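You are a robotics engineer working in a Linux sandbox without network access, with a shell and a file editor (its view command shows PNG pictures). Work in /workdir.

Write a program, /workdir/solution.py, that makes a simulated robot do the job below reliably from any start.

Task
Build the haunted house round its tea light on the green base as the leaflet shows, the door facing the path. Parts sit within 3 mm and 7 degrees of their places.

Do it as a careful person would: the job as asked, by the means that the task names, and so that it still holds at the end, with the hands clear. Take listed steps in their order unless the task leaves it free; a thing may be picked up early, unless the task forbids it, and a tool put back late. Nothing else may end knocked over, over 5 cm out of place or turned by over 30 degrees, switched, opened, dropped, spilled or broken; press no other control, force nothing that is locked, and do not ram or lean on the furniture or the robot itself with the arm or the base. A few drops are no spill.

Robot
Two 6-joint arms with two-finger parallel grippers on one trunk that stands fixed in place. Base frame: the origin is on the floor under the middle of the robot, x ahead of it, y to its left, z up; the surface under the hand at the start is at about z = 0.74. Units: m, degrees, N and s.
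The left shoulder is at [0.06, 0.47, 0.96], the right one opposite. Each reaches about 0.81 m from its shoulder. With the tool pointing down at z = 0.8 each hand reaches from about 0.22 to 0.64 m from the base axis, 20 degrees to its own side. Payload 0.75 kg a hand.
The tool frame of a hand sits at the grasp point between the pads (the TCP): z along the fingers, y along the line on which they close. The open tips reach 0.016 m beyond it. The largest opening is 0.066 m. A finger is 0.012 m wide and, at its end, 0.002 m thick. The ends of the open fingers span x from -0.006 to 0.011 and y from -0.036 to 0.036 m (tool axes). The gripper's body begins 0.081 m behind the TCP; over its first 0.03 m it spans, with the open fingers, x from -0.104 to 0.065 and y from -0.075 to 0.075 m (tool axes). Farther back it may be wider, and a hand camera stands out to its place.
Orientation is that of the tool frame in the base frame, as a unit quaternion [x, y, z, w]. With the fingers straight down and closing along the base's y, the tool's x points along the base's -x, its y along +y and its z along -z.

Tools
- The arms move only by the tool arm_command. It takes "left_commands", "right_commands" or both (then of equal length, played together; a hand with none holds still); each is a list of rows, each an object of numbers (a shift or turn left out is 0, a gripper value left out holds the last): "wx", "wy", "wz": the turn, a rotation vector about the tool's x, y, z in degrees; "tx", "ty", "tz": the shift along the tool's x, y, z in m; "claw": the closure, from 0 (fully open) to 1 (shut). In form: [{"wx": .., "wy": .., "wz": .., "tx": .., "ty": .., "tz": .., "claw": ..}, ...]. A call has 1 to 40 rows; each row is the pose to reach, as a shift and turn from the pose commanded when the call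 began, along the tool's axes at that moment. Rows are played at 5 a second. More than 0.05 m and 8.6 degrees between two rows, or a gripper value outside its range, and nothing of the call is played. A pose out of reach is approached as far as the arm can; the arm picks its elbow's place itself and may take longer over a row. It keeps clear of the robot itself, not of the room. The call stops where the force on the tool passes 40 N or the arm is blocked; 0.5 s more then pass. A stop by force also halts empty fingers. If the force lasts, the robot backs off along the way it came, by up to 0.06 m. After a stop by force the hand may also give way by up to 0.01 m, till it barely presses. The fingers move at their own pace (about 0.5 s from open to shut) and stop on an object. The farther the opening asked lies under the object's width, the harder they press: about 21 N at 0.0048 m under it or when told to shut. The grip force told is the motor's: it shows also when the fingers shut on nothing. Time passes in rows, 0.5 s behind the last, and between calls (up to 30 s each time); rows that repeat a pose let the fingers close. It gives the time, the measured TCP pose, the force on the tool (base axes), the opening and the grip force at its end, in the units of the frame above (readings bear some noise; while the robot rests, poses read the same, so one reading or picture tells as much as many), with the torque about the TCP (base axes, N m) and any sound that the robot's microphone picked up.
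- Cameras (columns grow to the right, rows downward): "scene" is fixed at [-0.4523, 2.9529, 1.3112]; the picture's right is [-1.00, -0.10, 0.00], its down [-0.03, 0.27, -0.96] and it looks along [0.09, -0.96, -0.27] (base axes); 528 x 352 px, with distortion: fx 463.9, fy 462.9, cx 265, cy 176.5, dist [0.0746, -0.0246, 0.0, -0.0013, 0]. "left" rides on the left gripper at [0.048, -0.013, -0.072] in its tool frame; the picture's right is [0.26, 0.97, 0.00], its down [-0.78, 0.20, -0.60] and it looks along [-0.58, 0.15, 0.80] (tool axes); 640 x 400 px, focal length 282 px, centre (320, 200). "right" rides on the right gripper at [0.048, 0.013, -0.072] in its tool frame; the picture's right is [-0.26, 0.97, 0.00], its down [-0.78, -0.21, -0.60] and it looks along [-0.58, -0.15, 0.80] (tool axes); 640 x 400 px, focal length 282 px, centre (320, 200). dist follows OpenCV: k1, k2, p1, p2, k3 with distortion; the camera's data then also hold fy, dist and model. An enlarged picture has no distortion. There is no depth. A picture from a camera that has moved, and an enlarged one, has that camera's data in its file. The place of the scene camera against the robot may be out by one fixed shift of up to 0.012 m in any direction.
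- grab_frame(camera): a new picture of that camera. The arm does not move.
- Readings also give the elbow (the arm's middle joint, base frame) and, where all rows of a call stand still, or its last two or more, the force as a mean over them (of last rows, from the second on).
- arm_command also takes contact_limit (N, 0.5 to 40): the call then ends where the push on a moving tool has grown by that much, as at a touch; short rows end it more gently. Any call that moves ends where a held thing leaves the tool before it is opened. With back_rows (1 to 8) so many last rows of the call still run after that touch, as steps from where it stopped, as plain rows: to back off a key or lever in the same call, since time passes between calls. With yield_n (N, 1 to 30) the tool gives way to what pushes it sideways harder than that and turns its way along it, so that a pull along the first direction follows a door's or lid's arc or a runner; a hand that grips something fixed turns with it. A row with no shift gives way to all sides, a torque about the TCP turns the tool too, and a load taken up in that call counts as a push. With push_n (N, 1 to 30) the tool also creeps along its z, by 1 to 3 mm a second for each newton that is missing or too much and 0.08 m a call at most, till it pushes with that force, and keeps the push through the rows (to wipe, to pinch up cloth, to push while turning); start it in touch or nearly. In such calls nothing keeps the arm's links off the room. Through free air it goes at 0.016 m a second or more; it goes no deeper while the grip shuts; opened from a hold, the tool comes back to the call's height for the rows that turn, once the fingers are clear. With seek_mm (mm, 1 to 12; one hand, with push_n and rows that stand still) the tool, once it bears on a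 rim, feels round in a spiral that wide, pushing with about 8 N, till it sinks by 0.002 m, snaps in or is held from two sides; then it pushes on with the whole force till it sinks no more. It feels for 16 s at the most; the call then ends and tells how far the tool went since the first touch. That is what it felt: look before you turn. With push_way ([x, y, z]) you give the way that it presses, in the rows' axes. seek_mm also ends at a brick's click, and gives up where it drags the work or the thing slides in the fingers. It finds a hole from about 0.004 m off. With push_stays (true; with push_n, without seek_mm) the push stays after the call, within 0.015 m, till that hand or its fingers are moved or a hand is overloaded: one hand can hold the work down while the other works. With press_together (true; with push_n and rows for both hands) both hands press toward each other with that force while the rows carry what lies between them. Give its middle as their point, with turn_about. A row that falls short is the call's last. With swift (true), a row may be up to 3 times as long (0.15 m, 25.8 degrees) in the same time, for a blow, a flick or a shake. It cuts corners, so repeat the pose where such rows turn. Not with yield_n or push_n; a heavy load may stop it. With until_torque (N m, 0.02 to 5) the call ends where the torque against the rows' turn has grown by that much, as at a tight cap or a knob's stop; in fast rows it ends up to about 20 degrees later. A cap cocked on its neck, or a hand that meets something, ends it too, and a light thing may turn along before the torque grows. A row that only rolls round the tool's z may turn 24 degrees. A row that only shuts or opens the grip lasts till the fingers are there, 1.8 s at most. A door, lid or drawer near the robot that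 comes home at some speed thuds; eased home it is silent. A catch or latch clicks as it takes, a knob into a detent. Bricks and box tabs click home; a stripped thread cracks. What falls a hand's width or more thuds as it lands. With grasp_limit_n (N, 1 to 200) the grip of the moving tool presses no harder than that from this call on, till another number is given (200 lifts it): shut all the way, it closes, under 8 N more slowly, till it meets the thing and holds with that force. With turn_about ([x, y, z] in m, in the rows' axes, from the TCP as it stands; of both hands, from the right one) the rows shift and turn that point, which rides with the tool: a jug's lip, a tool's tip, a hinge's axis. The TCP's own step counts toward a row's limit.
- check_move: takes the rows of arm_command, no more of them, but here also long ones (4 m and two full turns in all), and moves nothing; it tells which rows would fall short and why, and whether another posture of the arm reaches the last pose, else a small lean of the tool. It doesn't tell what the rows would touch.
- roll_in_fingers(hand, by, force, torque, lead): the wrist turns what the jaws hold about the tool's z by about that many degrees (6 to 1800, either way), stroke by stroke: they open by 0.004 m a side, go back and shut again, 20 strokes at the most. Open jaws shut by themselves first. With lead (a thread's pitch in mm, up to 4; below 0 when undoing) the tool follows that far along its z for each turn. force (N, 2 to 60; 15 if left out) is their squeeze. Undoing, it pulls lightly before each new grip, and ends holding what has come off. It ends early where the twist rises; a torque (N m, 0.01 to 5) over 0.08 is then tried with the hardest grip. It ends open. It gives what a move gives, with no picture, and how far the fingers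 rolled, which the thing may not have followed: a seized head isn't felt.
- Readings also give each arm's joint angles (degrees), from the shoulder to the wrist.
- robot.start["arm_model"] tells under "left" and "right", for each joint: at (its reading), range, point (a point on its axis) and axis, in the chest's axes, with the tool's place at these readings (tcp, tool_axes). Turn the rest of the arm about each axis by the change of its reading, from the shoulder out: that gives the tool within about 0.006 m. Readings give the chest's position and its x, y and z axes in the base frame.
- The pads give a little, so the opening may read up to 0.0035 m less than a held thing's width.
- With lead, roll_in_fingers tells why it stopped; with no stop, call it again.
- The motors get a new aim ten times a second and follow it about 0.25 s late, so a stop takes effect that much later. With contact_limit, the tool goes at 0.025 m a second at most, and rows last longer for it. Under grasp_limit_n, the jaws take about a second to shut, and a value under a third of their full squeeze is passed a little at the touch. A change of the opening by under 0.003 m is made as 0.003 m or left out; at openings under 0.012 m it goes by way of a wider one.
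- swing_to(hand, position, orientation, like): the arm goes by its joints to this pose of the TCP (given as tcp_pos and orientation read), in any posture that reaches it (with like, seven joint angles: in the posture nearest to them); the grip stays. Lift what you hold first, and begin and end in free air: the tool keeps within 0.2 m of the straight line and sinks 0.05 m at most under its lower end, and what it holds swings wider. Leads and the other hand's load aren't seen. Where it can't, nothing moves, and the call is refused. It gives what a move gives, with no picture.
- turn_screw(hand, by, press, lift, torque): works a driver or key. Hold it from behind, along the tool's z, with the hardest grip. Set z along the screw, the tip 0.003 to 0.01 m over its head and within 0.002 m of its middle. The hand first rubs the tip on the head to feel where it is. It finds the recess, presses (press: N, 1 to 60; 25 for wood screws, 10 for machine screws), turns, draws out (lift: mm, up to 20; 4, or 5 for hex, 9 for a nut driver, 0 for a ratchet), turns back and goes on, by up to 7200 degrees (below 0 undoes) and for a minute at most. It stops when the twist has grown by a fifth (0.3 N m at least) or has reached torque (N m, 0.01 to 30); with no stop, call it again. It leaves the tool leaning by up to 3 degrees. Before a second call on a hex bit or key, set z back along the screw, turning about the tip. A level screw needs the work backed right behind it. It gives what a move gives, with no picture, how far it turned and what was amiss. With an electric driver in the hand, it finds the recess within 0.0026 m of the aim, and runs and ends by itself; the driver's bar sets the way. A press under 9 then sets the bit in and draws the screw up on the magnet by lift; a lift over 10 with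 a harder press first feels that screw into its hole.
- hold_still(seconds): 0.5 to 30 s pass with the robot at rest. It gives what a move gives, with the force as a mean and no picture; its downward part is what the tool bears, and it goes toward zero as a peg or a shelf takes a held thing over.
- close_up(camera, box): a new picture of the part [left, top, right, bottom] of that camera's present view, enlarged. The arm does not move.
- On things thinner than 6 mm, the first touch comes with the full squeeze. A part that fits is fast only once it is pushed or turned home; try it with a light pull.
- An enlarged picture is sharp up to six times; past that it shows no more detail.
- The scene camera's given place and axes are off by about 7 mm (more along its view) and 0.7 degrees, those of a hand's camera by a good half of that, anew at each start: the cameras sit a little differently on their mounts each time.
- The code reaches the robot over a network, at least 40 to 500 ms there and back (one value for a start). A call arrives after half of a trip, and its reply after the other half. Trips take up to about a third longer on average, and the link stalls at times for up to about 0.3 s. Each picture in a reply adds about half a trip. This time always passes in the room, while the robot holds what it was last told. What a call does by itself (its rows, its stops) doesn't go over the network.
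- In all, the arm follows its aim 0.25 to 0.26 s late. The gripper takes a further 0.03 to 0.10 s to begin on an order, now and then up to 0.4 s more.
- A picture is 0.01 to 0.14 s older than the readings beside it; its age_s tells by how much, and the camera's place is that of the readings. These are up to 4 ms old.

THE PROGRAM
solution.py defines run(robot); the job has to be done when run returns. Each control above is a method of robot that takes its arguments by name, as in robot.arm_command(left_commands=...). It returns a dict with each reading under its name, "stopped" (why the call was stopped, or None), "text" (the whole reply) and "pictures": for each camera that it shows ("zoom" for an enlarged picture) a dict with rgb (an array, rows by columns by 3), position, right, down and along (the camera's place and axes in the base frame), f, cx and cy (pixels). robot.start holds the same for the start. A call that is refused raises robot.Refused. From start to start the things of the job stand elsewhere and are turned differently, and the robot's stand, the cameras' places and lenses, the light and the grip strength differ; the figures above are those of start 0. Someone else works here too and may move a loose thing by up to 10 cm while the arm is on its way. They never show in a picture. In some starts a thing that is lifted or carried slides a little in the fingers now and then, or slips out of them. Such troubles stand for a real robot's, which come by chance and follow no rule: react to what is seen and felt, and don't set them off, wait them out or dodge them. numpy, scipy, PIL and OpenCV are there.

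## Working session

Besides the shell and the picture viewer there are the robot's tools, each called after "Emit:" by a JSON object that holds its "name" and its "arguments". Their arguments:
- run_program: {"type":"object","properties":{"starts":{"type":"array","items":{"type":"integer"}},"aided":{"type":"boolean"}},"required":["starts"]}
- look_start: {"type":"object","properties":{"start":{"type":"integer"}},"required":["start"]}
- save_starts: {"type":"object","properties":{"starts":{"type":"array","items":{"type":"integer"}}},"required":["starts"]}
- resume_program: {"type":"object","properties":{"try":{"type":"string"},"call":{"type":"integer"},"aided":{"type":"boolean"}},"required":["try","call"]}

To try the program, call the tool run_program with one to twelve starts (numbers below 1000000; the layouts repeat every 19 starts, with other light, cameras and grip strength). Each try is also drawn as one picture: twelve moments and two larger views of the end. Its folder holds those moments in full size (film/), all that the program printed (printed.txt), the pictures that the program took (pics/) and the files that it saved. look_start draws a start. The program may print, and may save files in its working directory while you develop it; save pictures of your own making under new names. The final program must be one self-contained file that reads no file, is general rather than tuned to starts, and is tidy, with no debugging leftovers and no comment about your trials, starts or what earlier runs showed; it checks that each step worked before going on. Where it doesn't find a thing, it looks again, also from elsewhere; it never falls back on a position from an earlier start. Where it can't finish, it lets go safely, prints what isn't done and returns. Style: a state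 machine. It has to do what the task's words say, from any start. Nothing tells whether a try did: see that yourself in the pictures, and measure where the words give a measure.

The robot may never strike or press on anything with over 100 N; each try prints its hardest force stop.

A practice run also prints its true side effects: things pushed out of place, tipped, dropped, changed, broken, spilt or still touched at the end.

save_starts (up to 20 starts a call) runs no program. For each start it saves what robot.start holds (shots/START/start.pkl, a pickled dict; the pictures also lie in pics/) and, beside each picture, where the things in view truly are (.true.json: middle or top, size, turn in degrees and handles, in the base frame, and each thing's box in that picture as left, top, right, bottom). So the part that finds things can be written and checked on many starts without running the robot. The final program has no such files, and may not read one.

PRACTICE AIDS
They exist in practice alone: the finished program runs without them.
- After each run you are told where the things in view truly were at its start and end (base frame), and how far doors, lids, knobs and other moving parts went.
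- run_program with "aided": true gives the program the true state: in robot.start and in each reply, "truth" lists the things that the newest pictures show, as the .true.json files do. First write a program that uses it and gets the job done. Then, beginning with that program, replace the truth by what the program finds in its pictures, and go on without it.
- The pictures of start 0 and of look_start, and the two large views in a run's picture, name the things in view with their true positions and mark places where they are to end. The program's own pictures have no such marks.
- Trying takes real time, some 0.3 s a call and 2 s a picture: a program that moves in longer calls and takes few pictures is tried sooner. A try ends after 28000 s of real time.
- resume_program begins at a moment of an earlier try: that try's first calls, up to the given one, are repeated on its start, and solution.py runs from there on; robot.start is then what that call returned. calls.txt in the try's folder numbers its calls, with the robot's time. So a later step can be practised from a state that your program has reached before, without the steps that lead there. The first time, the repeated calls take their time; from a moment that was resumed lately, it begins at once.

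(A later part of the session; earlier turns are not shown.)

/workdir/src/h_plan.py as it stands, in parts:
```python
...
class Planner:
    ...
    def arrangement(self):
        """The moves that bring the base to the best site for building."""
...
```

Emit:
{"name": "run_program", "arguments": {"starts": [57,58,59,60,61,62,63,64,65,66,67,68]}}

```text
start 57: the program ran to its end; ended at 750 s after 407 calls; force stops 0; side effects: none; picture: runs/025_start57/film.png
truly, at the start (base frame, m): graveyard base middle [0.544, -0.031, 0.749], turned -17.0 degrees; battery tea light middle [0.339, 0.034, 0.758], turned -8.0 degrees; window wall middle [0.452, 0.202, 0.776], turned -103.0 degrees; window wall middle [0.421, 0.209, 0.776], turned -103.0 degrees; window wall middle [0.39, 0.216, 0.776], turned -103.0 degrees; door wall middle [0.359, 0.223, 0.776], turned -103.0 degrees; grooved corner post middle [0.506, -0.182, 0.782], turned -90.0 degrees; grooved corner post middle [0.506, -0.226, 0.782], turned -90.0 degrees; grooved corner post middle [0.506, -0.27, 0.782], turned -90.0 degrees; grooved corner post middle [0.506, -0.314, 0.782], turned -90.0 degrees; upper storey middle [0.563, 0.179, 0.768], turned -67.0 degrees; slate roof middle [0.36, 0.329, 0.758], turned -146.0 degrees; chimney middle [0.636, -0.189, 0.756], turned -147.0 degrees; chimney middle [0.309, -0.324, 0.756], turned 71.0 degrees; roof bat middle [0.448, -0.288, 0.775], turned -90.0 degrees; gravestone middle [0.39, -0.192, 0.766], turned -90.0 degrees
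truly, at the end (base frame, m): graveyard base middle [0.381, -0.019, 0.749], turned -3.0 degrees; battery tea light middle [0.382, 0.0, 0.772], turned 64.0 degrees; window wall middle [0.346, 0.002, 0.786], turned -93.0 degrees; window wall middle [0.418, -0.001, 0.786], turned -93.0 degrees; window wall middle [0.385, 0.037, 0.786], turned 177.0 degrees; door wall middle [0.381, -0.035, 0.786], turned -3.0 degrees; grooved corner post middle [0.42, 0.035, 0.782], turned -93.0 degrees; grooved corner post middle [0.348, 0.039, 0.782], turned -93.0 degrees; grooved corner post middle [0.416, -0.037, 0.782], turned -93.0 degrees; grooved corner post middle [0.344, -0.033, 0.782], turned -3.0 degrees; upper storey middle [0.442, 0.174, 0.786], turned -44.0 degrees; slate roof middle [0.36, 0.329, 0.758], turned -146.0 degrees; chimney middle [0.636, -0.189, 0.756], turned -147.0 degrees; chimney middle [0.309, -0.324, 0.756], turned 71.0 degrees; roof bat middle [0.447, -0.288, 0.775], turned -90.0 degrees; gravestone middle [0.389, -0.193, 0.766], turned -90.0 degrees
test drop tea light [499 294 792]
Setback: dropped
test drop upper storey [384 34 860]
Setback: dropped
Not done: upper storey, roof, chimney, chimney, bat, tree, gravestone.

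start 58: the program ran to its end; ended at 1249 s after 769 calls; force stops 0; side effects: none; picture: runs/025_start58/film.png
truly, at the start (base frame, m): graveyard base middle [0.49, 0.078, 0.749], turned -167.0 degrees; battery tea light middle [0.364, 0.418, 0.758], turned 179.0 degrees; window wall middle [0.43, 0.278, 0.776], turned -75.0 degrees; window wall middle [0.399, 0.269, 0.776], turned -75.0 degrees; window wall middle [0.368, 0.261, 0.776], turned -75.0 degrees; door wall middle [0.337, 0.253, 0.776], turned -75.0 degrees; grooved corner post middle [0.536, -0.076, 0.782], turned -78.0 degrees; grooved corner post middle [0.545, -0.119, 0.782], turned -78.0 degrees; grooved corner post middle [0.554, -0.162, 0.782], turned -78.0 degrees; grooved corner post middle [0.563, -0.205, 0.782], turned -78.0 degrees; upper storey middle [0.601, 0.258, 0.768], turned -171.0 degrees; slate roof middle [0.469, 0.378, 0.758], turned 20.0 degrees; chimney middle [0.291, -0.131, 0.756], turned -160.0 degrees; chimney middle [0.661, -0.087, 0.756], turned -118.0 degrees; roof bat middle [0.501, -0.192, 0.775], turned -78.0 degrees; gravestone middle [0.424, -0.111, 0.766], turned -78.0 degrees
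truly, at the end (base frame, m): graveyard base middle [0.359, 0.047, 0.749], turned -93.0 degrees; window wall middle [0.377, 0.009, 0.786], turned 177.0 degrees; door wall middle [0.343, 0.047, 0.786], turned -93.0 degrees; grooved corner post middle [0.341, 0.011, 0.782], turned 87.0 degrees; grooved corner post middle [0.345, 0.084, 0.782], turned -4.0 degrees; grooved corner post middle [0.412, 0.007, 0.782], turned -3.0 degrees; upper storey middle [0.379, 0.046, 0.842], turned 86.0 degrees; slate roof middle [0.379, 0.046, 0.882], turned -94.0 degrees; chimney middle [0.381, 0.072, 0.906], turned -92.0 degrees; chimney middle [0.377, 0.021, 0.906], turned 177.0 degrees; roof bat middle [0.379, 0.046, 0.921], turned 87.0 degrees; gravestone middle [0.305, -0.012, 0.766], turned -93.0 degrees; dead tree middle [0.312, 0.116, 0.778], turned -95.0 degrees; earring box middle [0.387, -0.425, 0.748], turned -84.0 degrees; wall holder middle [0.383, 0.266, 0.747], turned -75.0 degrees
test drop post [539 42 778]
Setback: dropped
Setback: the post did not go in
test drop roof [547 256 781]
Setback: dropped
test drop bat [503 -46 791]
Setback: dropped
Setback: the bat did not go in
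Setback: the bat did not go in
Setback: the tree did not go in
The house is built.

start 59: the program ran to its end; ended at 146 s after 44 calls; force stops 0; side effects: none; picture: runs/025_start59/film.png
truly, at the start (base frame, m): graveyard base middle [0.463, 0.103, 0.749], turned -68.0 degrees; battery tea light middle [0.262, 0.412, 0.758], turned 38.0 degrees; window wall middle [0.321, 0.282, 0.776], turned -90.0 degrees; window wall middle [0.289, 0.282, 0.776], turned -90.0 degrees; window wall middle [0.257, 0.282, 0.776], turned -90.0 degrees; grooved corner post middle [0.565, -0.07, 0.782], turned -99.0 degrees; grooved corner post middle [0.559, -0.113, 0.782], turned -99.0 degrees; grooved corner post middle [0.552, -0.157, 0.782], turned -99.0 degrees; grooved corner post middle [0.546, -0.2, 0.782], turned -99.0 degrees; upper storey middle [0.505, 0.329, 0.768], turned -10.0 degrees; slate roof middle [0.381, 0.406, 0.758], turned 154.0 degrees; chimney middle [0.471, -0.292, 0.756], turned 77.0 degrees; chimney middle [0.281, 0.158, 0.756], turned 59.0 degrees; roof bat middle [0.492, -0.166, 0.775], turned -99.0 degrees; gravestone middle [0.449, -0.063, 0.766], turned -99.0 degrees; dead tree middle [0.505, -0.081, 0.778], turned -99.0 degrees
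truly, at the end (base frame, m): graveyard base middle [0.463, 0.103, 0.749], turned -68.0 degrees; battery tea light middle [0.262, 0.412, 0.758], turned 38.0 degrees; window wall middle [0.321, 0.282, 0.776], turned -90.0 degrees; window wall middle [0.289, 0.282, 0.776], turned -90.0 degrees; window wall middle [0.257, 0.282, 0.776], turned -90.0 degrees; grooved corner post middle [0.565, -0.07, 0.782], turned -99.0 degrees; grooved corner post middle [0.559, -0.113, 0.782], turned -99.0 degrees; grooved corner post middle [0.552, -0.157, 0.782], turned -99.0 degrees; grooved corner post middle [0.546, -0.2, 0.782], turned -99.0 degrees; upper storey middle [0.505, 0.329, 0.768], turned -10.0 degrees; slate roof middle [0.381, 0.406, 0.758], turned 154.0 degrees; chimney middle [0.471, -0.292, 0.756], turned 77.0 degrees; chimney middle [0.281, 0.158, 0.756], turned 59.0 degrees; roof bat middle [0.492, -0.166, 0.775], turned -99.0 degrees; gravestone middle [0.449, -0.063, 0.766], turned -99.0 degrees; dead tree middle [0.505, -0.081, 0.778], turned -99.0 degrees
~~~~~~~~~~~~^^
  File "solution.py", line 2033, in run
    state = state()
  File "solution.py", line 2317, in wrapped
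    out = plain(self, *a, **k)
  File "solution.py", line 2097, in search
    self.scout.seek(thing, pictures)
    ~~~~~~~~~~~~~~~^^^^^^^^^^^^^^^^^
  File "solution.py", line 1901, in seek
    self.confirm(thing, fit.pose)
    ~~~~~~~~~~~~^^^^^^^^^^^^^^^^^
  File "solution.py", line 2318, in wrapped
    if after: after(self, out, memo, *a, **k)
              ~~~~~^^^^^^^^^^^^^^^^^^^^^^^^^^
  File "solution.py", line 2338, in <lambda>
    _wrap(Scout, 'confirm', lambda s, out, m, t, p: _note(f'   confirm {t.kind.name} {not t.lost} {_v(t.pose[:3, 3])} {yaw_of(t.pose) / DEG:.0f} l{lean_of(t.pose) / DEG:.0f}'))
                                                                                                      ~~~~~~^^^^^^^
TypeError: 'NoneType' object is not subscriptable

start 60: the program ran to its end; ended at 629 s after 354 calls; force stops 0; side effects: none; picture: runs/025_start60/film.png
truly, at the start (base frame, m): graveyard base middle [0.329, 0.126, 0.749], turned 114.0 degrees; battery tea light middle [0.372, 0.426, 0.758], turned 29.0 degrees; window wall middle [0.385, 0.33, 0.776], turned -75.0 degrees; window wall middle [0.354, 0.322, 0.776], turned -75.0 degrees; window wall middle [0.323, 0.314, 0.776], turned -75.0 degrees; door wall middle [0.292, 0.305, 0.776], turned -75.0 degrees; grooved corner post middle [0.502, -0.065, 0.782], turned -95.0 degrees; grooved corner post middle [0.499, -0.109, 0.782], turned -95.0 degrees; grooved corner post middle [0.495, -0.153, 0.782], turned -95.0 degrees; grooved corner post middle [0.492, -0.196, 0.782], turned -95.0 degrees; upper storey middle [0.535, 0.275, 0.768], turned 171.0 degrees; slate roof middle [0.582, 0.422, 0.758], turned -11.0 degrees; roof bat middle [0.436, -0.166, 0.775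], turned -95.0 degrees; gravestone middle [0.386, -0.067, 0.766], turned -95.0 degrees; dead tree middle [0.443, -0.081, 0.778], turned -95.0 degrees; post holder middle [0.439, -0.126, 0.747], turned -95.0 degrees
truly, at the end (base frame, m): graveyard base middle [0.357, 0.101, 0.749], turned -142.0 degrees; battery tea light middle [0.37, 0.085, 0.772], turned -140.0 degrees; window wall middle [0.392, 0.057, 0.786], turned -141.0 degrees; window wall middle [0.398, 0.107, 0.786], turned -52.0 degrees; window wall middle [0.342, 0.062, 0.786], turned 128.0 degrees; door wall middle [0.288, 0.224, 0.742], turned -111.0 degrees; grooved corner post middle [0.375, 0.136, 0.782], turned -52.0 degrees; grooved corner post middle [0.42, 0.079, 0.782], turned -142.0 degrees; grooved corner post middle [0.319, 0.091, 0.782], turned -52.0 degrees; grooved corner post middle [0.364, 0.034, 0.782], turned -52.0 degrees; upper storey middle [0.535, 0.275, 0.768], turned 171.0 degrees; slate roof middle [0.582, 0.422, 0.758], turned -11.0 degrees; chimney middle [0.286, -0.175, 0.756], turned -170.0 degrees; roof bat middle [0.434, -0.168, 0.775], turned -95.0 degrees; gravestone middle [0.385, -0.068, 0.766], turned -95.0 degrees; dead tree middle [0.442, -0.083, 0.778], turned -95.0 degrees
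Setback: the post did not go in
test drop door wall [326 200 788]
Setback: dropped
Not done: door wall, upper storey, roof, chimney, chimney, bat, tree, gravestone.

start 61: the program did not end by itself; ended at 142 s after 48 calls; force stops 0; side effects: none; picture: runs/025_start61/film.png
truly, at the start (base frame, m): graveyard base middle [0.53, 0.162, 0.749], turned -5.0 degrees; battery tea light middle [0.345, 0.138, 0.758], turned -157.0 degrees; window wall middle [0.494, 0.328, 0.776], turned -98.0 degrees; window wall middle [0.462, 0.333, 0.776], turned -98.0 degrees; window wall middle [0.43, 0.338, 0.776], turned -98.0 degrees; door wall middle [0.399, 0.343, 0.776], turned -98.0 degrees; grooved corner post middle [0.479, -0.036, 0.782], turned -65.0 degrees; grooved corner post middle [0.498, -0.076, 0.782], turned -65.0 degrees; grooved corner post middle [0.517, -0.116, 0.782], turned -65.0 degrees; grooved corner post middle [0.535, -0.156, 0.782], turned -65.0 degrees; upper storey middle [0.641, 0.451, 0.768], turned 108.0 degrees; slate roof middle [0.333, 0.444, 0.758], turned 9.0 degrees; chimney middle [0.401, -0.219, 0.747], turned 102.0 degrees; chimney middle [0.63, 0.054, 0.756], turned 72.0 degrees; roof bat middle [0.472, -0.157, 0.775], turned -65.0 degrees; gravestone middle [0.379, -0.095, 0.766], turned -65.0 degrees
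truly, at the end (base frame, m): graveyard base middle [0.53, 0.162, 0.749], turned -5.0 degrees; battery tea light middle [0.345, 0.138, 0.758], turned -157.0 degrees; window wall middle [0.494, 0.328, 0.776], turned -98.0 degrees; window wall middle [0.462, 0.333, 0.776], turned -98.0 degrees; window wall middle [0.43, 0.338, 0.776], turned -98.0 degrees; door wall middle [0.399, 0.343, 0.776], turned -98.0 degrees; grooved corner post middle [0.479, -0.036, 0.782], turned -65.0 degrees; grooved corner post middle [0.498, -0.076, 0.782], turned -65.0 degrees; grooved corner post middle [0.517, -0.116, 0.782], turned -65.0 degrees; grooved corner post middle [0.535, -0.156, 0.782], turned -65.0 degrees; upper storey middle [0.641, 0.451, 0.768], turned 108.0 degrees; slate roof middle [0.333, 0.444, 0.758], turned 9.0 degrees; chimney middle [0.401, -0.219, 0.747], turned 102.0 degrees; chimney middle [0.63, 0.054, 0.756], turned 72.0 degrees; roof bat middle [0.472, -0.157, 0.775], turned -65.0 degrees; gravestone middle [0.379, -0.095, 0.766], turned -65.0 degrees

start 62: the program ran to its end; ended at 565 s after 250 calls; force stops 0; side effects: none; picture: runs/025_start62/film.png
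truly, at the start (base frame, m): graveyard base middle [0.406, -0.031, 0.749], turned -6.0 degrees; battery tea light middle [0.672, 0.31, 0.758], turned 13.0 degrees; window wall middle [0.456, 0.174, 0.776], turned -93.0 degrees; window wall middle [0.424, 0.175, 0.776], turned -93.0 degrees; window wall middle [0.392, 0.176, 0.776], turned -93.0 degrees; door wall middle [0.36, 0.178, 0.776], turned -93.0 degrees; grooved corner post middle [0.484, -0.175, 0.782], turned -76.0 degrees; grooved corner post middle [0.495, -0.218, 0.782], turned -76.0 degrees; grooved corner post middle [0.506, -0.261, 0.782], turned -76.0 degrees; grooved corner post middle [0.516, -0.303, 0.782], turned -76.0 degrees; upper storey middle [0.586, 0.188, 0.768], turned -36.0 degrees; slate roof middle [0.359, 0.316, 0.758], turned -51.0 degrees; chimney middle [0.596, -0.147, 0.756], turned -165.0 degrees; chimney middle [0.642, -0.278, 0.756], turned -92.0 degrees; roof bat middle [0.454, -0.292, 0.775], turned -76.0 degrees; gravestone middle [0.374, -0.214, 0.766], turned -76.0 degrees
truly, at the end (base frame, m): graveyard base middle [0.407, -0.03, 0.749], turned -6.0 degrees; battery tea light middle [0.409, -0.01, 0.772], turned 42.0 degrees; window wall middle [0.456, 0.174, 0.776], turned -93.0 degrees; window wall middle [0.424, 0.175, 0.776], turned -93.0 degrees; window wall middle [0.392, 0.176, 0.776], turned -93.0 degrees; door wall middle [0.36, 0.178, 0.776], turned -93.0 degrees; grooved corner post middle [0.377, 0.03, 0.782], turned 83.0 degrees; grooved corner post middle [0.53, -0.072, 0.755], turned 71.0 degrees; grooved corner post middle [0.449, 0.022, 0.782], turned 84.0 degrees; grooved corner post middle [0.441, -0.05, 0.782], turned -6.0 degrees; upper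 storey middle [0.654, 0.174, 0.768], turned -40.0 degrees; slate roof middle [0.359, 0.316, 0.758], turned -51.0 degrees; chimney middle [0.596, -0.147, 0.756], turned -165.0 degrees; chimney middle [0.642, -0.278, 0.756], turned -92.0 degrees; roof bat middle [0.45, -0.294, 0.775], turned -76.0 degrees; gravestone middle [0.372, -0.215, 0.766], turned -77.0 degrees
test drop tea light [504 63 803]
Setback: dropped
test drop post [476 -151 845]
Setback: dropped
Setback: the post did not go in
Setback: the post did not go in
Not done: post, window wall, window wall, window wall, door wall, upper storey, roof, chimney, chimney, bat, tree, gravestone.

start 63: the program ran to its end; ended at 671 s after 395 calls; force stops 0; side effects: none; picture: runs/025_start63/film.png
truly, at the start (base frame, m): graveyard base middle [0.397, 0.054, 0.749], turned 106.0 degrees; battery tea light middle [0.288, 0.225, 0.758], turned -159.0 degrees; window wall middle [0.486, 0.264, 0.776], turned -92.0 degrees; window wall middle [0.454, 0.265, 0.776], turned -92.0 degrees; window wall middle [0.422, 0.266, 0.776], turned -92.0 degrees; door wall middle [0.39, 0.267, 0.776], turned -92.0 degrees; grooved corner post middle [0.436, -0.15, 0.782], turned -99.0 degrees; grooved corner post middle [0.43, -0.193, 0.782], turned -99.0 degrees; grooved corner post middle [0.423, -0.237, 0.782], turned -99.0 degrees; grooved corner post middle [0.416, -0.28, 0.782], turned -99.0 degrees; upper storey middle [0.637, 0.224, 0.768], turned -113.0 degrees; slate roof middle [0.508, 0.394, 0.758], turned 171.0 degrees; roof bat middle [0.363, -0.246, 0.775], turned -99.0 degrees; gravestone middle [0.32, -0.143, 0.766], turned -99.0 degrees; dead tree middle [0.376, -0.161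, 0.778], turned -99.0 degrees; post holder middle [0.369, -0.206, 0.747], turned -99.0 degrees
truly, at the end (base frame, m): graveyard base middle [0.357, 0.019, 0.749], turned 18.0 degrees; battery tea light middle [0.35, 0.038, 0.772], turned 49.0 degrees; window wall middle [0.316, 0.027, 0.786], turned 109.0 degrees; window wall middle [0.385, 0.049, 0.786], turned 109.0 degrees; window wall middle [0.429, 0.199, 0.751], turned 126.0 degrees; door wall middle [0.39, 0.267, 0.776], turned -92.0 degrees; grooved corner post middle [0.328, -0.007, 0.782], turned 19.0 degrees; grooved corner post middle [0.305, 0.061, 0.782], turned 108.0 degrees; grooved corner post middle [0.396, 0.015, 0.782], turned 109.0 degrees; grooved corner post middle [0.374, 0.083, 0.782], turned -161.0 degrees; upper storey middle [0.637, 0.224, 0.768], turned -113.0 degrees; slate roof middle [0.508, 0.394, 0.758], turned 171.0 degrees; chimney middle [0.513, -0.368, 0.756], turned -125.0 degrees; roof bat middle [0.362, -0.246, 0.775], turned -99.0 degrees; gravestone middle [0.32, -0.143, 0.766], turned -99.0 degrees; dead tree middle [0.376, -0.162, 0.778], turned -99.0 degrees
Setback: the tea light is not where it was
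Setback: the post did not go in
Setback: the post did not go in
Setback: the post did not go in
Setback: the post did not go in
Setback: the post did not go in
test drop window wall [421 192 832]
Setback: dropped
Not done: window wall, door wall, upper storey, roof, chimney, chimney, bat, tree, gravestone.

start 64: the program ran to its end; ended at 1813 s after 1095 calls; force stops 0; side effects: none; picture: runs/025_start64/film.png
truly, at the start (base frame, m): graveyard base middle [0.386, 0.136, 0.749], turned -92.0 degrees; battery tea light middle [0.312, 0.451, 0.758], turned -95.0 degrees; window wall middle [0.408, 0.36, 0.776], turned -87.0 degrees; window wall middle [0.376, 0.358, 0.776], turned -87.0 degrees; window wall middle [0.344, 0.356, 0.776], turned -87.0 degrees; door wall middle [0.312, 0.355, 0.776], turned -87.0 degrees; grooved corner post middle [0.548, -0.037, 0.782], turned -107.0 degrees; grooved corner post middle [0.535, -0.079, 0.782], turned -107.0 degrees; grooved corner post middle [0.522, -0.121, 0.782], turned -107.0 degrees; grooved corner post middle [0.51, -0.163, 0.782], turned -107.0 degrees; upper storey middle [0.526, 0.332, 0.768], turned -113.0 degrees; slate roof middle [0.435, 0.451, 0.758], turned 177.0 degrees; chimney middle [0.417, -0.254, 0.756], turned -9.0 degrees; roof bat middle [0.462, -0.122, 0.775], turned -107.0 degrees; gravestone middle [0.433, -0.014, 0.766], turned -107.0 degrees; dead tree middle [0.486, -0.04, 0.778], turned -107.0 degrees
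truly, at the end (base frame, m): graveyard base middle [0.345, 0.139, 0.749], turned -107.0 degrees; window wall middle [0.398, 0.122, 0.786], turned -106.0 degrees; window wall middle [0.374, 0.168, 0.786], turned -18.0 degrees; window wall middle [0.353, 0.099, 0.786], turned -18.0 degrees; door wall middle [0.329, 0.144, 0.786], turned -107.0 degrees; grooved corner post middle [0.34, 0.179, 0.782], turned 163.0 degrees; grooved corner post middle [0.319, 0.11, 0.782], turned -107.0 degrees; grooved corner post middle [0.388, 0.088, 0.782], turned -107.0 degrees; grooved corner post middle [0.409, 0.157, 0.782], turned -107.0 degrees; upper storey middle [0.364, 0.133, 0.842], turned 73.0 degrees; slate roof middle [0.363, 0.133, 0.882], turned 73.0 degrees; chimney middle [0.371, 0.157, 0.906], turned -107.0 degrees; chimney middle [0.356, 0.108, 0.906], turned 163.0 degrees; roof bat middle [0.364, 0.132, 0.921], turned -107.0 degrees; gravestone middle [0.279, 0.094, 0.766], turned -107.0 degrees; dead tree middle [0.486, 0.266, 0.744], turned -91.0 degrees
Setback: the post holder is not where it was
Setback: the post did not go in
Setback: the post did not go in
test drop roof [484 151 800]
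Setback: dropped
test drop chimney [411 -224 794]
Setback: dropped
Setback: the right arm finds no free way
Setback: the post holder is not where it was
test drop tree [496 156 801]
Setback: dropped
Setback: stopped in row 8 (left hand): the held thing left the tool; the commanded pose is now the measured one
Not done: tree.

start 65: the program ran to its end; ended at 1503 s after 757 calls; force stops 0; side effects: none; picture: runs/025_start65/film.png
truly, at the start (base frame, m): graveyard base middle [0.403, 0.122, 0.749], turned -169.0 degrees; battery tea light middle [0.348, 0.376, 0.758], turned -141.0 degrees; window wall middle [0.368, 0.275, 0.776], turned -96.0 degrees; window wall middle [0.337, 0.279, 0.776], turned -96.0 degrees; window wall middle [0.305, 0.283, 0.776], turned -96.0 degrees; door wall middle [0.273, 0.286, 0.776], turned -96.0 degrees; grooved corner post middle [0.453, -0.043, 0.782], turned -82.0 degrees; grooved corner post middle [0.459, -0.086, 0.782], turned -82.0 degrees; grooved corner post middle [0.466, -0.13, 0.782], turned -82.0 degrees; grooved corner post middle [0.472, -0.173, 0.782], turned -82.0 degrees; upper storey middle [0.496, 0.297, 0.768], turned -158.0 degrees; slate roof middle [0.539, 0.428, 0.758], turned 101.0 degrees; chimney middle [0.247, -0.264, 0.756], turned -70.0 degrees; roof bat middle [0.411, -0.156, 0.775], turned -82.0 degrees; gravestone middle [0.34, -0.07, 0.766], turned -82.0 degrees; dead tree middle [0.399, -0.071, 0.778], turned -82.0 degrees
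truly, at the end (base frame, m): graveyard base middle [0.363, 0.098, 0.749], turned -139.0 degrees; window wall middle [0.403, 0.106, 0.786], turned -50.0 degrees; window wall middle [0.348, 0.059, 0.786], turned 131.0 degrees; door wall middle [0.352, 0.11, 0.786], turned 41.0 degrees; grooved corner post middle [0.38, 0.134, 0.782], turned -139.0 degrees; grooved corner post middle [0.427, 0.079, 0.782], turned -139.0 degrees; grooved corner post middle [0.325, 0.087, 0.782], turned -49.0 degrees; grooved corner post middle [0.372, 0.032, 0.782], turned 41.0 degrees; upper storey middle [0.376, 0.084, 0.842], turned 41.0 degrees; slate roof middle [0.375, 0.084, 0.882], turned 41.0 degrees; chimney middle [0.356, 0.068, 0.906], turned 131.0 degrees; chimney middle [0.395, 0.101, 0.906], turned 131.0 degrees; roof bat middle [0.375, 0.084, 0.921], turned -139.0 degrees; gravestone middle [0.283, 0.095, 0.766], turned -139.0 degrees; dead tree middle [0.381, 0.179, 0.778], turned -139.0 degrees; earring box middle [0.287, -0.425, 0.748], turned -84.0 degrees
test drop tea light [431 232 787]
Setback: dropped
Setback: the post did not go in
Setback: the post did not go in
Setback: the post did not go in
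Setback: the post did not go in
Setback: the post did not go in
Setback: the post did not go in
test drop upper storey [430 172 869]
Setback: dropped
test drop roof [497 277 780]
Setback: dropped
Setback: the tree did not go in
The house is built.

start 66: the program ran to its end; ended at 1044 s after 587 calls; force stops 0; side effects: none; picture: runs/025_start66/film.png
truly, at the start (base frame, m): graveyard base middle [0.306, 0.062, 0.749], turned -9.0 degrees; window wall middle [0.393, 0.256, 0.776], turned -73.0 degrees; window wall middle [0.362, 0.247, 0.776], turned -73.0 degrees; window wall middle [0.332, 0.238, 0.776], turned -73.0 degrees; door wall middle [0.301, 0.228, 0.776], turned -73.0 degrees; grooved corner post middle [0.348, -0.129, 0.782], turned -74.0 degrees; grooved corner post middle [0.36, -0.171, 0.782], turned -74.0 degrees; grooved corner post middle [0.372, -0.213, 0.782], turned -74.0 degrees; grooved corner post middle [0.384, -0.256, 0.782], turned -74.0 degrees; upper storey middle [0.536, 0.28, 0.768], turned -168.0 degrees; slate roof middle [0.476, 0.389, 0.758], turned 2.0 degrees; chimney middle [0.445, 0.025, 0.756], turned -144.0 degrees; chimney middle [0.309, -0.072, 0.756], turned 13.0 degrees; roof bat middle [0.322, -0.247, 0.775], turned -74.0 degrees; gravestone middle [0.239, -0.172, 0.766], turned -74.0 degrees; dead tree middle [0.298, -0.165, 0.778], turned -74.0 degrees
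truly, at the end (base frame, m): graveyard base middle [0.32, 0.001, 0.749], turned -8.0 degrees; window wall middle [0.318, -0.014, 0.786], turned 172.0 degrees; window wall middle [0.288, 0.026, 0.786], turned -98.0 degrees; door wall middle [0.329, 0.056, 0.786], turned 172.0 degrees; grooved corner post middle [0.364, 0.051, 0.782], turned 171.0 degrees; grooved corner post middle [0.293, 0.061, 0.782], turned -98.0 degrees; grooved corner post middle [0.282, -0.01, 0.782], turned -8.0 degrees; grooved corner post middle [0.354, -0.02, 0.782], turned -9.0 degrees; upper storey middle [0.324, 0.02, 0.842], turned 172.0 degrees; slate roof middle [0.324, 0.02, 0.882], turned 172.0 degrees; chimney middle [0.35, 0.016, 0.906], turned 172.0 degrees; chimney middle [0.299, 0.024, 0.906], turned -8.0 degrees; roof bat middle [0.278, -0.097, 0.75], turned -149.0 degrees; gravestone middle [0.24, -0.172, 0.766], turned -74.0 degrees; dead tree middle [0.298, -0.164, 0.778], turned -74.0 degrees; earring box middle [0.287, -0.475, 0.748], turned -84.0 degrees
test drop upper storey [444 194 801]
Setback: dropped
Setback: stopped in row 7 (left hand): the held thing left the tool; the commanded pose is now the measured one
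Setback: the arm fell short
test drop bat [326 -79 848]
Setback: dropped
Not done: bat, tree, gravestone.

start 67: the program ran to its end; ended at 767 s after 419 calls; force stops 0; side effects: house door is still touched; picture: runs/025_start67/film.png
truly, at the start (base frame, m): graveyard base middle [0.485, 0.119, 0.749], turned -170.0 degrees; battery tea light middle [0.394, 0.399, 0.758], turned -132.0 degrees; window wall middle [0.426, 0.307, 0.776], turned -82.0 degrees; window wall middle [0.394, 0.303, 0.776], turned -82.0 degrees; window wall middle [0.363, 0.298, 0.776], turned -82.0 degrees; door wall middle [0.331, 0.294, 0.776], turned -82.0 degrees; grooved corner post middle [0.607, -0.041, 0.782], turned -75.0 degrees; grooved corner post middle [0.618, -0.083, 0.782], turned -75.0 degrees; grooved corner post middle [0.63, -0.126, 0.782], turned -75.0 degrees; grooved corner post middle [0.641, -0.169, 0.782], turned -75.0 degrees; upper storey middle [0.579, 0.301, 0.768], turned -119.0 degrees; slate roof middle [0.659, 0.436, 0.758], turned -40.0 degrees; chimney middle [0.412, -0.049, 0.756], turned -84.0 degrees; roof bat middle [0.578, -0.158, 0.775], turned -75.0 degrees; gravestone middle [0.498, -0.081, 0.766], turned -75.0 degrees; dead tree middle [0.556, -0.076, 0.778], turned -75.0 degrees
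truly, at the end (base frame, m): graveyard base middle [0.365, 0.083, 0.749], turned -97.0 degrees; window wall middle [0.381, 0.045, 0.786], turned -6.0 degrees; window wall middle [0.42, 0.078, 0.786], turned -96.0 degrees; window wall middle [0.389, 0.117, 0.786], turned 174.0 degrees; door wall middle [0.297, 0.293, 1.237], turned -82.0 degrees; grooved corner post middle [0.416, 0.041, 0.782], turned -6.0 degrees; grooved corner post middle [0.425, 0.113, 0.782], turned -7.0 degrees; grooved corner post middle [0.345, 0.049, 0.782], turned -8.0 degrees; grooved corner post middle [0.353, 0.121, 0.782], turned -6.0 degrees; upper storey middle [0.579, 0.301, 0.768], turned -119.0 degrees; slate roof middle [0.659, 0.436, 0.758], turned -40.0 degrees; chimney middle [0.412, -0.049, 0.756], turned -84.0 degrees; chimney middle [0.428, -0.276, 0.756], turned 39.0 degrees; roof bat middle [0.572, -0.163, 0.775], turned -76.0 degrees; gravestone middle [0.493, -0.084, 0.766], turned -76.0 degrees; dead tree middle [0.552, -0.079, 0.778], turned -76.0 degrees
test drop window wall [497 112 775]
Setback: dropped
test drop door wall [349 282 790]
Setback: dropped
Setback: there is no place for the door wall
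Setback: there is no place for the door wall
Setback: there is no place for the door wall
Setback: there is no place for the door wall
Setback: there is no place for the door wall
Setback: there is no place for the door wall
Setback: there is no place for the door wall
Setback: there is no place for the door wall
Setback: there is no place for the door wall
Setback: there is no place for the door wall
Setback: there is no place for the door wall
Setback: there is no place for the door wall
Setback: there is no place for the door wall
Setback: there is no place for the door wall
Setback: there is no place for the door wall
Setback: there is no place for the door wall
Setback: there is no place for the door wall
Setback: there is no place for the door wall
Setback: there is no place for the door wall
Setback: there is no place for the door wall
Not done: door wall, upper storey, roof, chimney, chimney, bat, tree, gravestone.

start 68: the program did not end by itself; ended at 160 s after 51 calls; force stops 0; side effects: none; picture: runs/025_start68/film.png
truly, at the start (base frame, m): graveyard base middle [0.377, 0.04, 0.749], turned -90.0 degrees; battery tea light middle [0.449, 0.398, 0.758], turned -94.0 degrees; window wall middle [0.312, 0.236, 0.776], turned -119.0 degrees; window wall middle [0.284, 0.251, 0.776], turned -119.0 degrees; window wall middle [0.256, 0.267, 0.776], turned -119.0 degrees; door wall middle [0.228, 0.282, 0.776], turned -119.0 degrees; grooved corner post middle [0.337, -0.113, 0.782], turned -98.0 degrees; grooved corner post middle [0.331, -0.157, 0.782], turned -98.0 degrees; grooved corner post middle [0.325, -0.2, 0.782], turned -98.0 degrees; grooved corner post middle [0.319, -0.244, 0.782], turned -98.0 degrees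; upper storey middle [0.48, 0.237, 0.768], turned 166.0 degrees; slate roof middle [0.291, 0.39, 0.758], turned -139.0 degrees; chimney middle [0.393, -0.124, 0.756], turned -15.0 degrees; chimney middle [0.385, -0.301, 0.756], turned -76.0 degrees; roof bat middle [0.265, -0.21, 0.775], turned -98.0 degrees; gravestone middle [0.221, -0.108, 0.766], turned -98.0 degrees
truly, at the end (base frame, m): graveyard base middle [0.377, 0.04, 0.749], turned -90.0 degrees; battery tea light middle [0.449, 0.398, 0.758], turned -94.0 degrees; window wall middle [0.312, 0.236, 0.776], turned -119.0 degrees; window wall middle [0.284, 0.251, 0.776], turned -119.0 degrees; window wall middle [0.256, 0.267, 0.776], turned -119.0 degrees; door wall middle [0.228, 0.282, 0.776], turned -119.0 degrees; grooved corner post middle [0.337, -0.113, 0.782], turned -98.0 degrees; grooved corner post middle [0.331, -0.157, 0.782], turned -98.0 degrees; grooved corner post middle [0.325, -0.2, 0.782], turned -98.0 degrees; grooved corner post middle [0.319, -0.244, 0.782], turned -98.0 degrees; upper storey middle [0.48, 0.237, 0.768], turned 166.0 degrees; slate roof middle [0.291, 0.39, 0.758], turned -139.0 degrees; chimney middle [0.393, -0.124, 0.756], turned -15.0 degrees; chimney middle [0.385, -0.301, 0.756], turned -76.0 degrees; roof bat middle [0.265, -0.21, 0.775], turned -98.0 degrees; gravestone middle [0.221, -0.108, 0.766], turned -98.0 degrees
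```

```bash
cd /workdir
for n in 61 68; do ls -la runs/025_start$n | head -12; cat runs/025_start$n/printed.txt; tail -3 runs/025_start$n/calls.txt; done; grep -h -A1 -m1 "== choose" runs/025_start*/trace.txt | cut -c1-70; cut -c1-230 /tmp/f.txt; free -m
```

```text
total 1532
drwxr-xr-x  4 agent agent    4096 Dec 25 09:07 .
drwxr-xr-x 62 agent agent    4096 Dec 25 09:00 ..
-rw-r--r--  1 agent agent     993 Jan  1  1970 calls.txt
drwxr-xr-x  2 agent agent    4096 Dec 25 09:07 film
-rw-r--r--  1 agent agent 1424374 Jan  1  1970 film.png
drwxr-xr-x  2 agent agent    4096 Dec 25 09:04 pics
-rw-r--r--  1 agent agent       0 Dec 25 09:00 printed.txt
-rw-r--r--  1 agent agent  121653 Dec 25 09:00 solution.py
46 135.2 s close_up
47 141.8 s arm_command
48 141.9 s close_up
total 1544
drwxr-xr-x  4 agent agent    4096 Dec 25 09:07 .
drwxr-xr-x 62 agent agent    4096 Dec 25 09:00 ..
-rw-r--r--  1 agent agent    1061 Jan  1  1970 calls.txt
drwxr-xr-x  2 agent agent    4096 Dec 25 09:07 film
-rw-r--r--  1 agent agent 1435341 Jan  1  1970 film.png
drwxr-xr-x  2 agent agent    4096 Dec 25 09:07 pics
-rw-r--r--  1 agent agent       0 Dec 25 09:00 printed.txt
-rw-r--r--  1 agent agent  121653 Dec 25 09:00 solution.py
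49 155.0 s close_up
50 159.9 s arm_command
51 160.0 s close_up
  46 == choose t=142 cpu=39
  46 == approach t=142 cpu=68 tea light left cost 0.00 tilt 0 w 37+11 
--
  48 == choose t=138 cpu=45
  48 == approach t=138 cpu=68 base left cost 0.00 tilt 10 w 55+5 at [4
--
  46 == choose t=136 cpu=40
  46 == approach t=136 cpu=60 base left cost 0.00 tilt 0 w 55+5 at [32
--
  46 == choose t=156 cpu=47
  46 == approach t=156 cpu=62 tea light left cost 0.58 tilt 30 w 37+11
--
  47 == choose t=144 cpu=41
  47 == approach t=144 cpu=63 base left cost 0.00 tilt 0 w 55+5 at [40
--
  47 == choose t=152 cpu=39
  47 == approach t=152 cpu=67 base left cost 0.00 tilt 0 w 55+5 at [38
--
  46 == choose t=152 cpu=37
  46 == approach t=152 cpu=73 base left cost 0.00 tilt 0 w 55+5 at [40
--
  46 == choose t=143 cpu=44
  46 == approach t=143 cpu=62 chimney right cost 0.00 tilt 0 w 15+11 a
--
  47 == choose t=146 cpu=44
  47 == approach t=146 cpu=62 base left cost 0.00 tilt 0 w 55+5 at [48
0 OK   tea light l132 [290. 110. 740.] 41s tea  l1.3 w37 17>30 l90 | tea  l0.6 w37 30>60 l0s
0 OK   post l90 [ 505. -245.  754.] 16s post r1.8 w16 10>10 l90 | post r0.8 w16 40>50 l0s
0 OK   window wall l90 [415.  75. 740.] 52s wind l10.1 w63 0>0 l90 | wind l4.4 w63 30>60 l0s
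0 OK   door wall l90 [405. 120. 740.] 30s door l10.1 w63 0>0 l90 | door l2.9 w63 50>40 l0s | door l0.1 w5 20>20 l0s
0 FAIL upper storey l122 [500. 105. 740.] 11s 
0 FAIL roof l124 [310. 325. 740.] 18s 
0 FAIL chimney l180 [480. -55. 740.] 16s 
0 FAIL bat l90 [ 375. -125.  754.] 427s bat r9.3 w9 0>0 l90 | bat r9.3 w9 0>0 l90 | bat r9.3 w9 0>0 l90 | bat r9.3 w9 0>0 l90 | bat r9.3 w9 0>0 l90 | bat r9.3 w9 0>0 l90 | bat r9.3 w9 0>0 l90
0 FAIL tree l90 [ 325. -200.  740.] 295s grav r0.1 w8 30>30 l0s | tree r9.5 w12 0>0 l90 | tree r9.5 w12 0>0 l90 | tree r9.5 w12 0>0 l90 | tree r9.5 w12 0>0 l90 | tree r9.5 w12 0>0 l90 | tree r9.5 w12 0>0 l90
0 OK   gravestone l90 [ 430. -175.  754.] 5s grav r1.4 w26 60>30 l0s | grav r0.1 w8 30>30 l0s
1 OK   tea light l132 [315. 400. 740.] 22s tea  l1.4 w37 34>10 l90 | tea  l0.6 w37 40>50 l0s
1 OK   post l90 [455. -90. 754.] 2s post r0.8 w16 10>80 l0s
1 OK   window wall l90 [425. 180. 740.] 46s base r0.5 w20 20>20 l0 | wind l10.1 w63 0>0 l90 | wind l3.5 w63 20>70 l0s | wind l0.0 w5 0>0 l0s
1 OK   door wall l90 [290.  90. 754.] 19s base r0.5 w20 20>20 l0 | door l3.0 w63 30>60 l0s |  finds no free way | door l3.3 w63 30>60 l0s | door l0.0 w5 0>0 l0s
1 FAIL upper storey l180 [590. 195. 740.] 19s base l0.4 w20 10>10 l0
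1 OK   roof l90 [330. 115. 754.] 2s roof l0.7 w56 0>90 l0s
1 FAIL chimney l180 [505. -15. 740.] 16s base r0.5 w20 20>20 l0
1 FAIL bat l90 [ 470. -135.  754.] 10s base r0.5 w20 20>20 l0
1 FAIL tree l90 [410. -55. 754.] 119s grav r0.1 w8 20>20 l0s | tree r9.7 w12 20>20 l90 | tree r9.5 w12 0>0 l90 | tree r9.5 w12 0>0 l90 | tree r9.5 w12 0>0 l90 | tree r9.5 w12 0>0 l90 | tree r9.5 w12 0>0 l90
1 FAIL gravestone l90 [340. -95. 740.] 85s grav r9.1 w26 0>0 l90 | grav r9.1 w26 0>0 l90 | grav r9.1 w26 0>0 l90 | grav r9.1 w26 0>0 l90 | grav r9.1 w26 0>0 l90 | grav r9.1 w26 0>0 l90 | grav r9.1 w26 0>0 l90
2 OK   tea light l90 [240. 190. 740.] 23s tea  l2.3 w37 0>0 l90 | tea  l0.6 w37 30>60 l0s
2 OK   post l90 [390.   0. 754.] 2s post r1.0 w16 60>30 l0s
2 OK   window wall l90 [300. 265. 754.] 29s wind l10.1 w63 0>0 l90 | wind l2.7 w63 40>50 l0s | wind l0.0 w5 20>20 l0s
2 OK   door wall l90 [250. 250. 754.] 4s door l2.6 w63 60>30 l0s | door l0.1 w5 20>20 l0s
2 OK   upper storey l115 [540. 280. 740.] 8s uppe l0.7 w44 35>35 l115 | uppe r0.5 w44 35>80 l0s
2 OK   roof l90 [425. 410. 740.] 4s roof l0.2 w20 40>50 l0 | roof l0.0 w20 0>0 l0s
2 OK   chimney l180 [ 380. -195.  740.] 8s chim r2.3 w15 50>44 l86 | chim r0.8 w15 46>40 l0s
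2 FAIL bat l90 [ 475. -140.  754.] 121s bat r9.3 w9 0>0 l90 | bat r9.3 w9 0>0 l90 | bat r9.3 w9 0>0 l90 | bat r9.3 w9 0>0 l90 | bat r9.3 w9 0>0 l90 | bat r9.3 w9 0>0 l90 | bat r9.3 w9 0>0 l90
2 FAIL tree l90 [350. -45. 754.] 12s grav r0.1 w8 30>30 l0s
2 OK   gravestone l90 [340. -40. 754.] 5s grav r1.4 w26 40>50 l0 | base r0.4 w20 20>20 l0 | grav r0.1 w8 30>30 l0s
3 OK   tea light l0 [355. 220. 740.] 3s tea  l0.2 w37 0>0 l0s
3 OK   post l90 [395. -45. 754.] 2s post l1.3 w16 30>60 l0s
3 FAIL window wall l90 [295. 110. 754.] 12s 
3 FAIL door wall l90 [350. 170. 754.] 306s door l10.1 w63 0>0 l90 | door l10.1 w63 0>0 l90 | door l10.1 w63 0>0 l90 | door l10.1 w63 0>0 l90 | door l10.1 w63 0>0 l90 | door l10.1 w63 0>0 l90 | door l10.1 w63 0>0 l90
3 OK   upper storey l115 [495. 320. 740.] 1s uppe l0.4 w44 35>80 l0s
3 FAIL roof l124 [470. 220. 740.] 10s 
3 OK   chimney l180 [315. -65. 740.] 10s chim r2.4 w15 50>44 l86 | chim l0.8 w15 36>50 l0s
3 FAIL bat l90 [460.  40. 740.] 5s 
3 FAIL gravestone l90 [270.  65. 754.] 12s tree l0.3 w8 50>50 l0s
               total        used        free      shared  buff/cache   available
Mem:            3984         345        3614          13         249        3639
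Swap:              0           0           0
```

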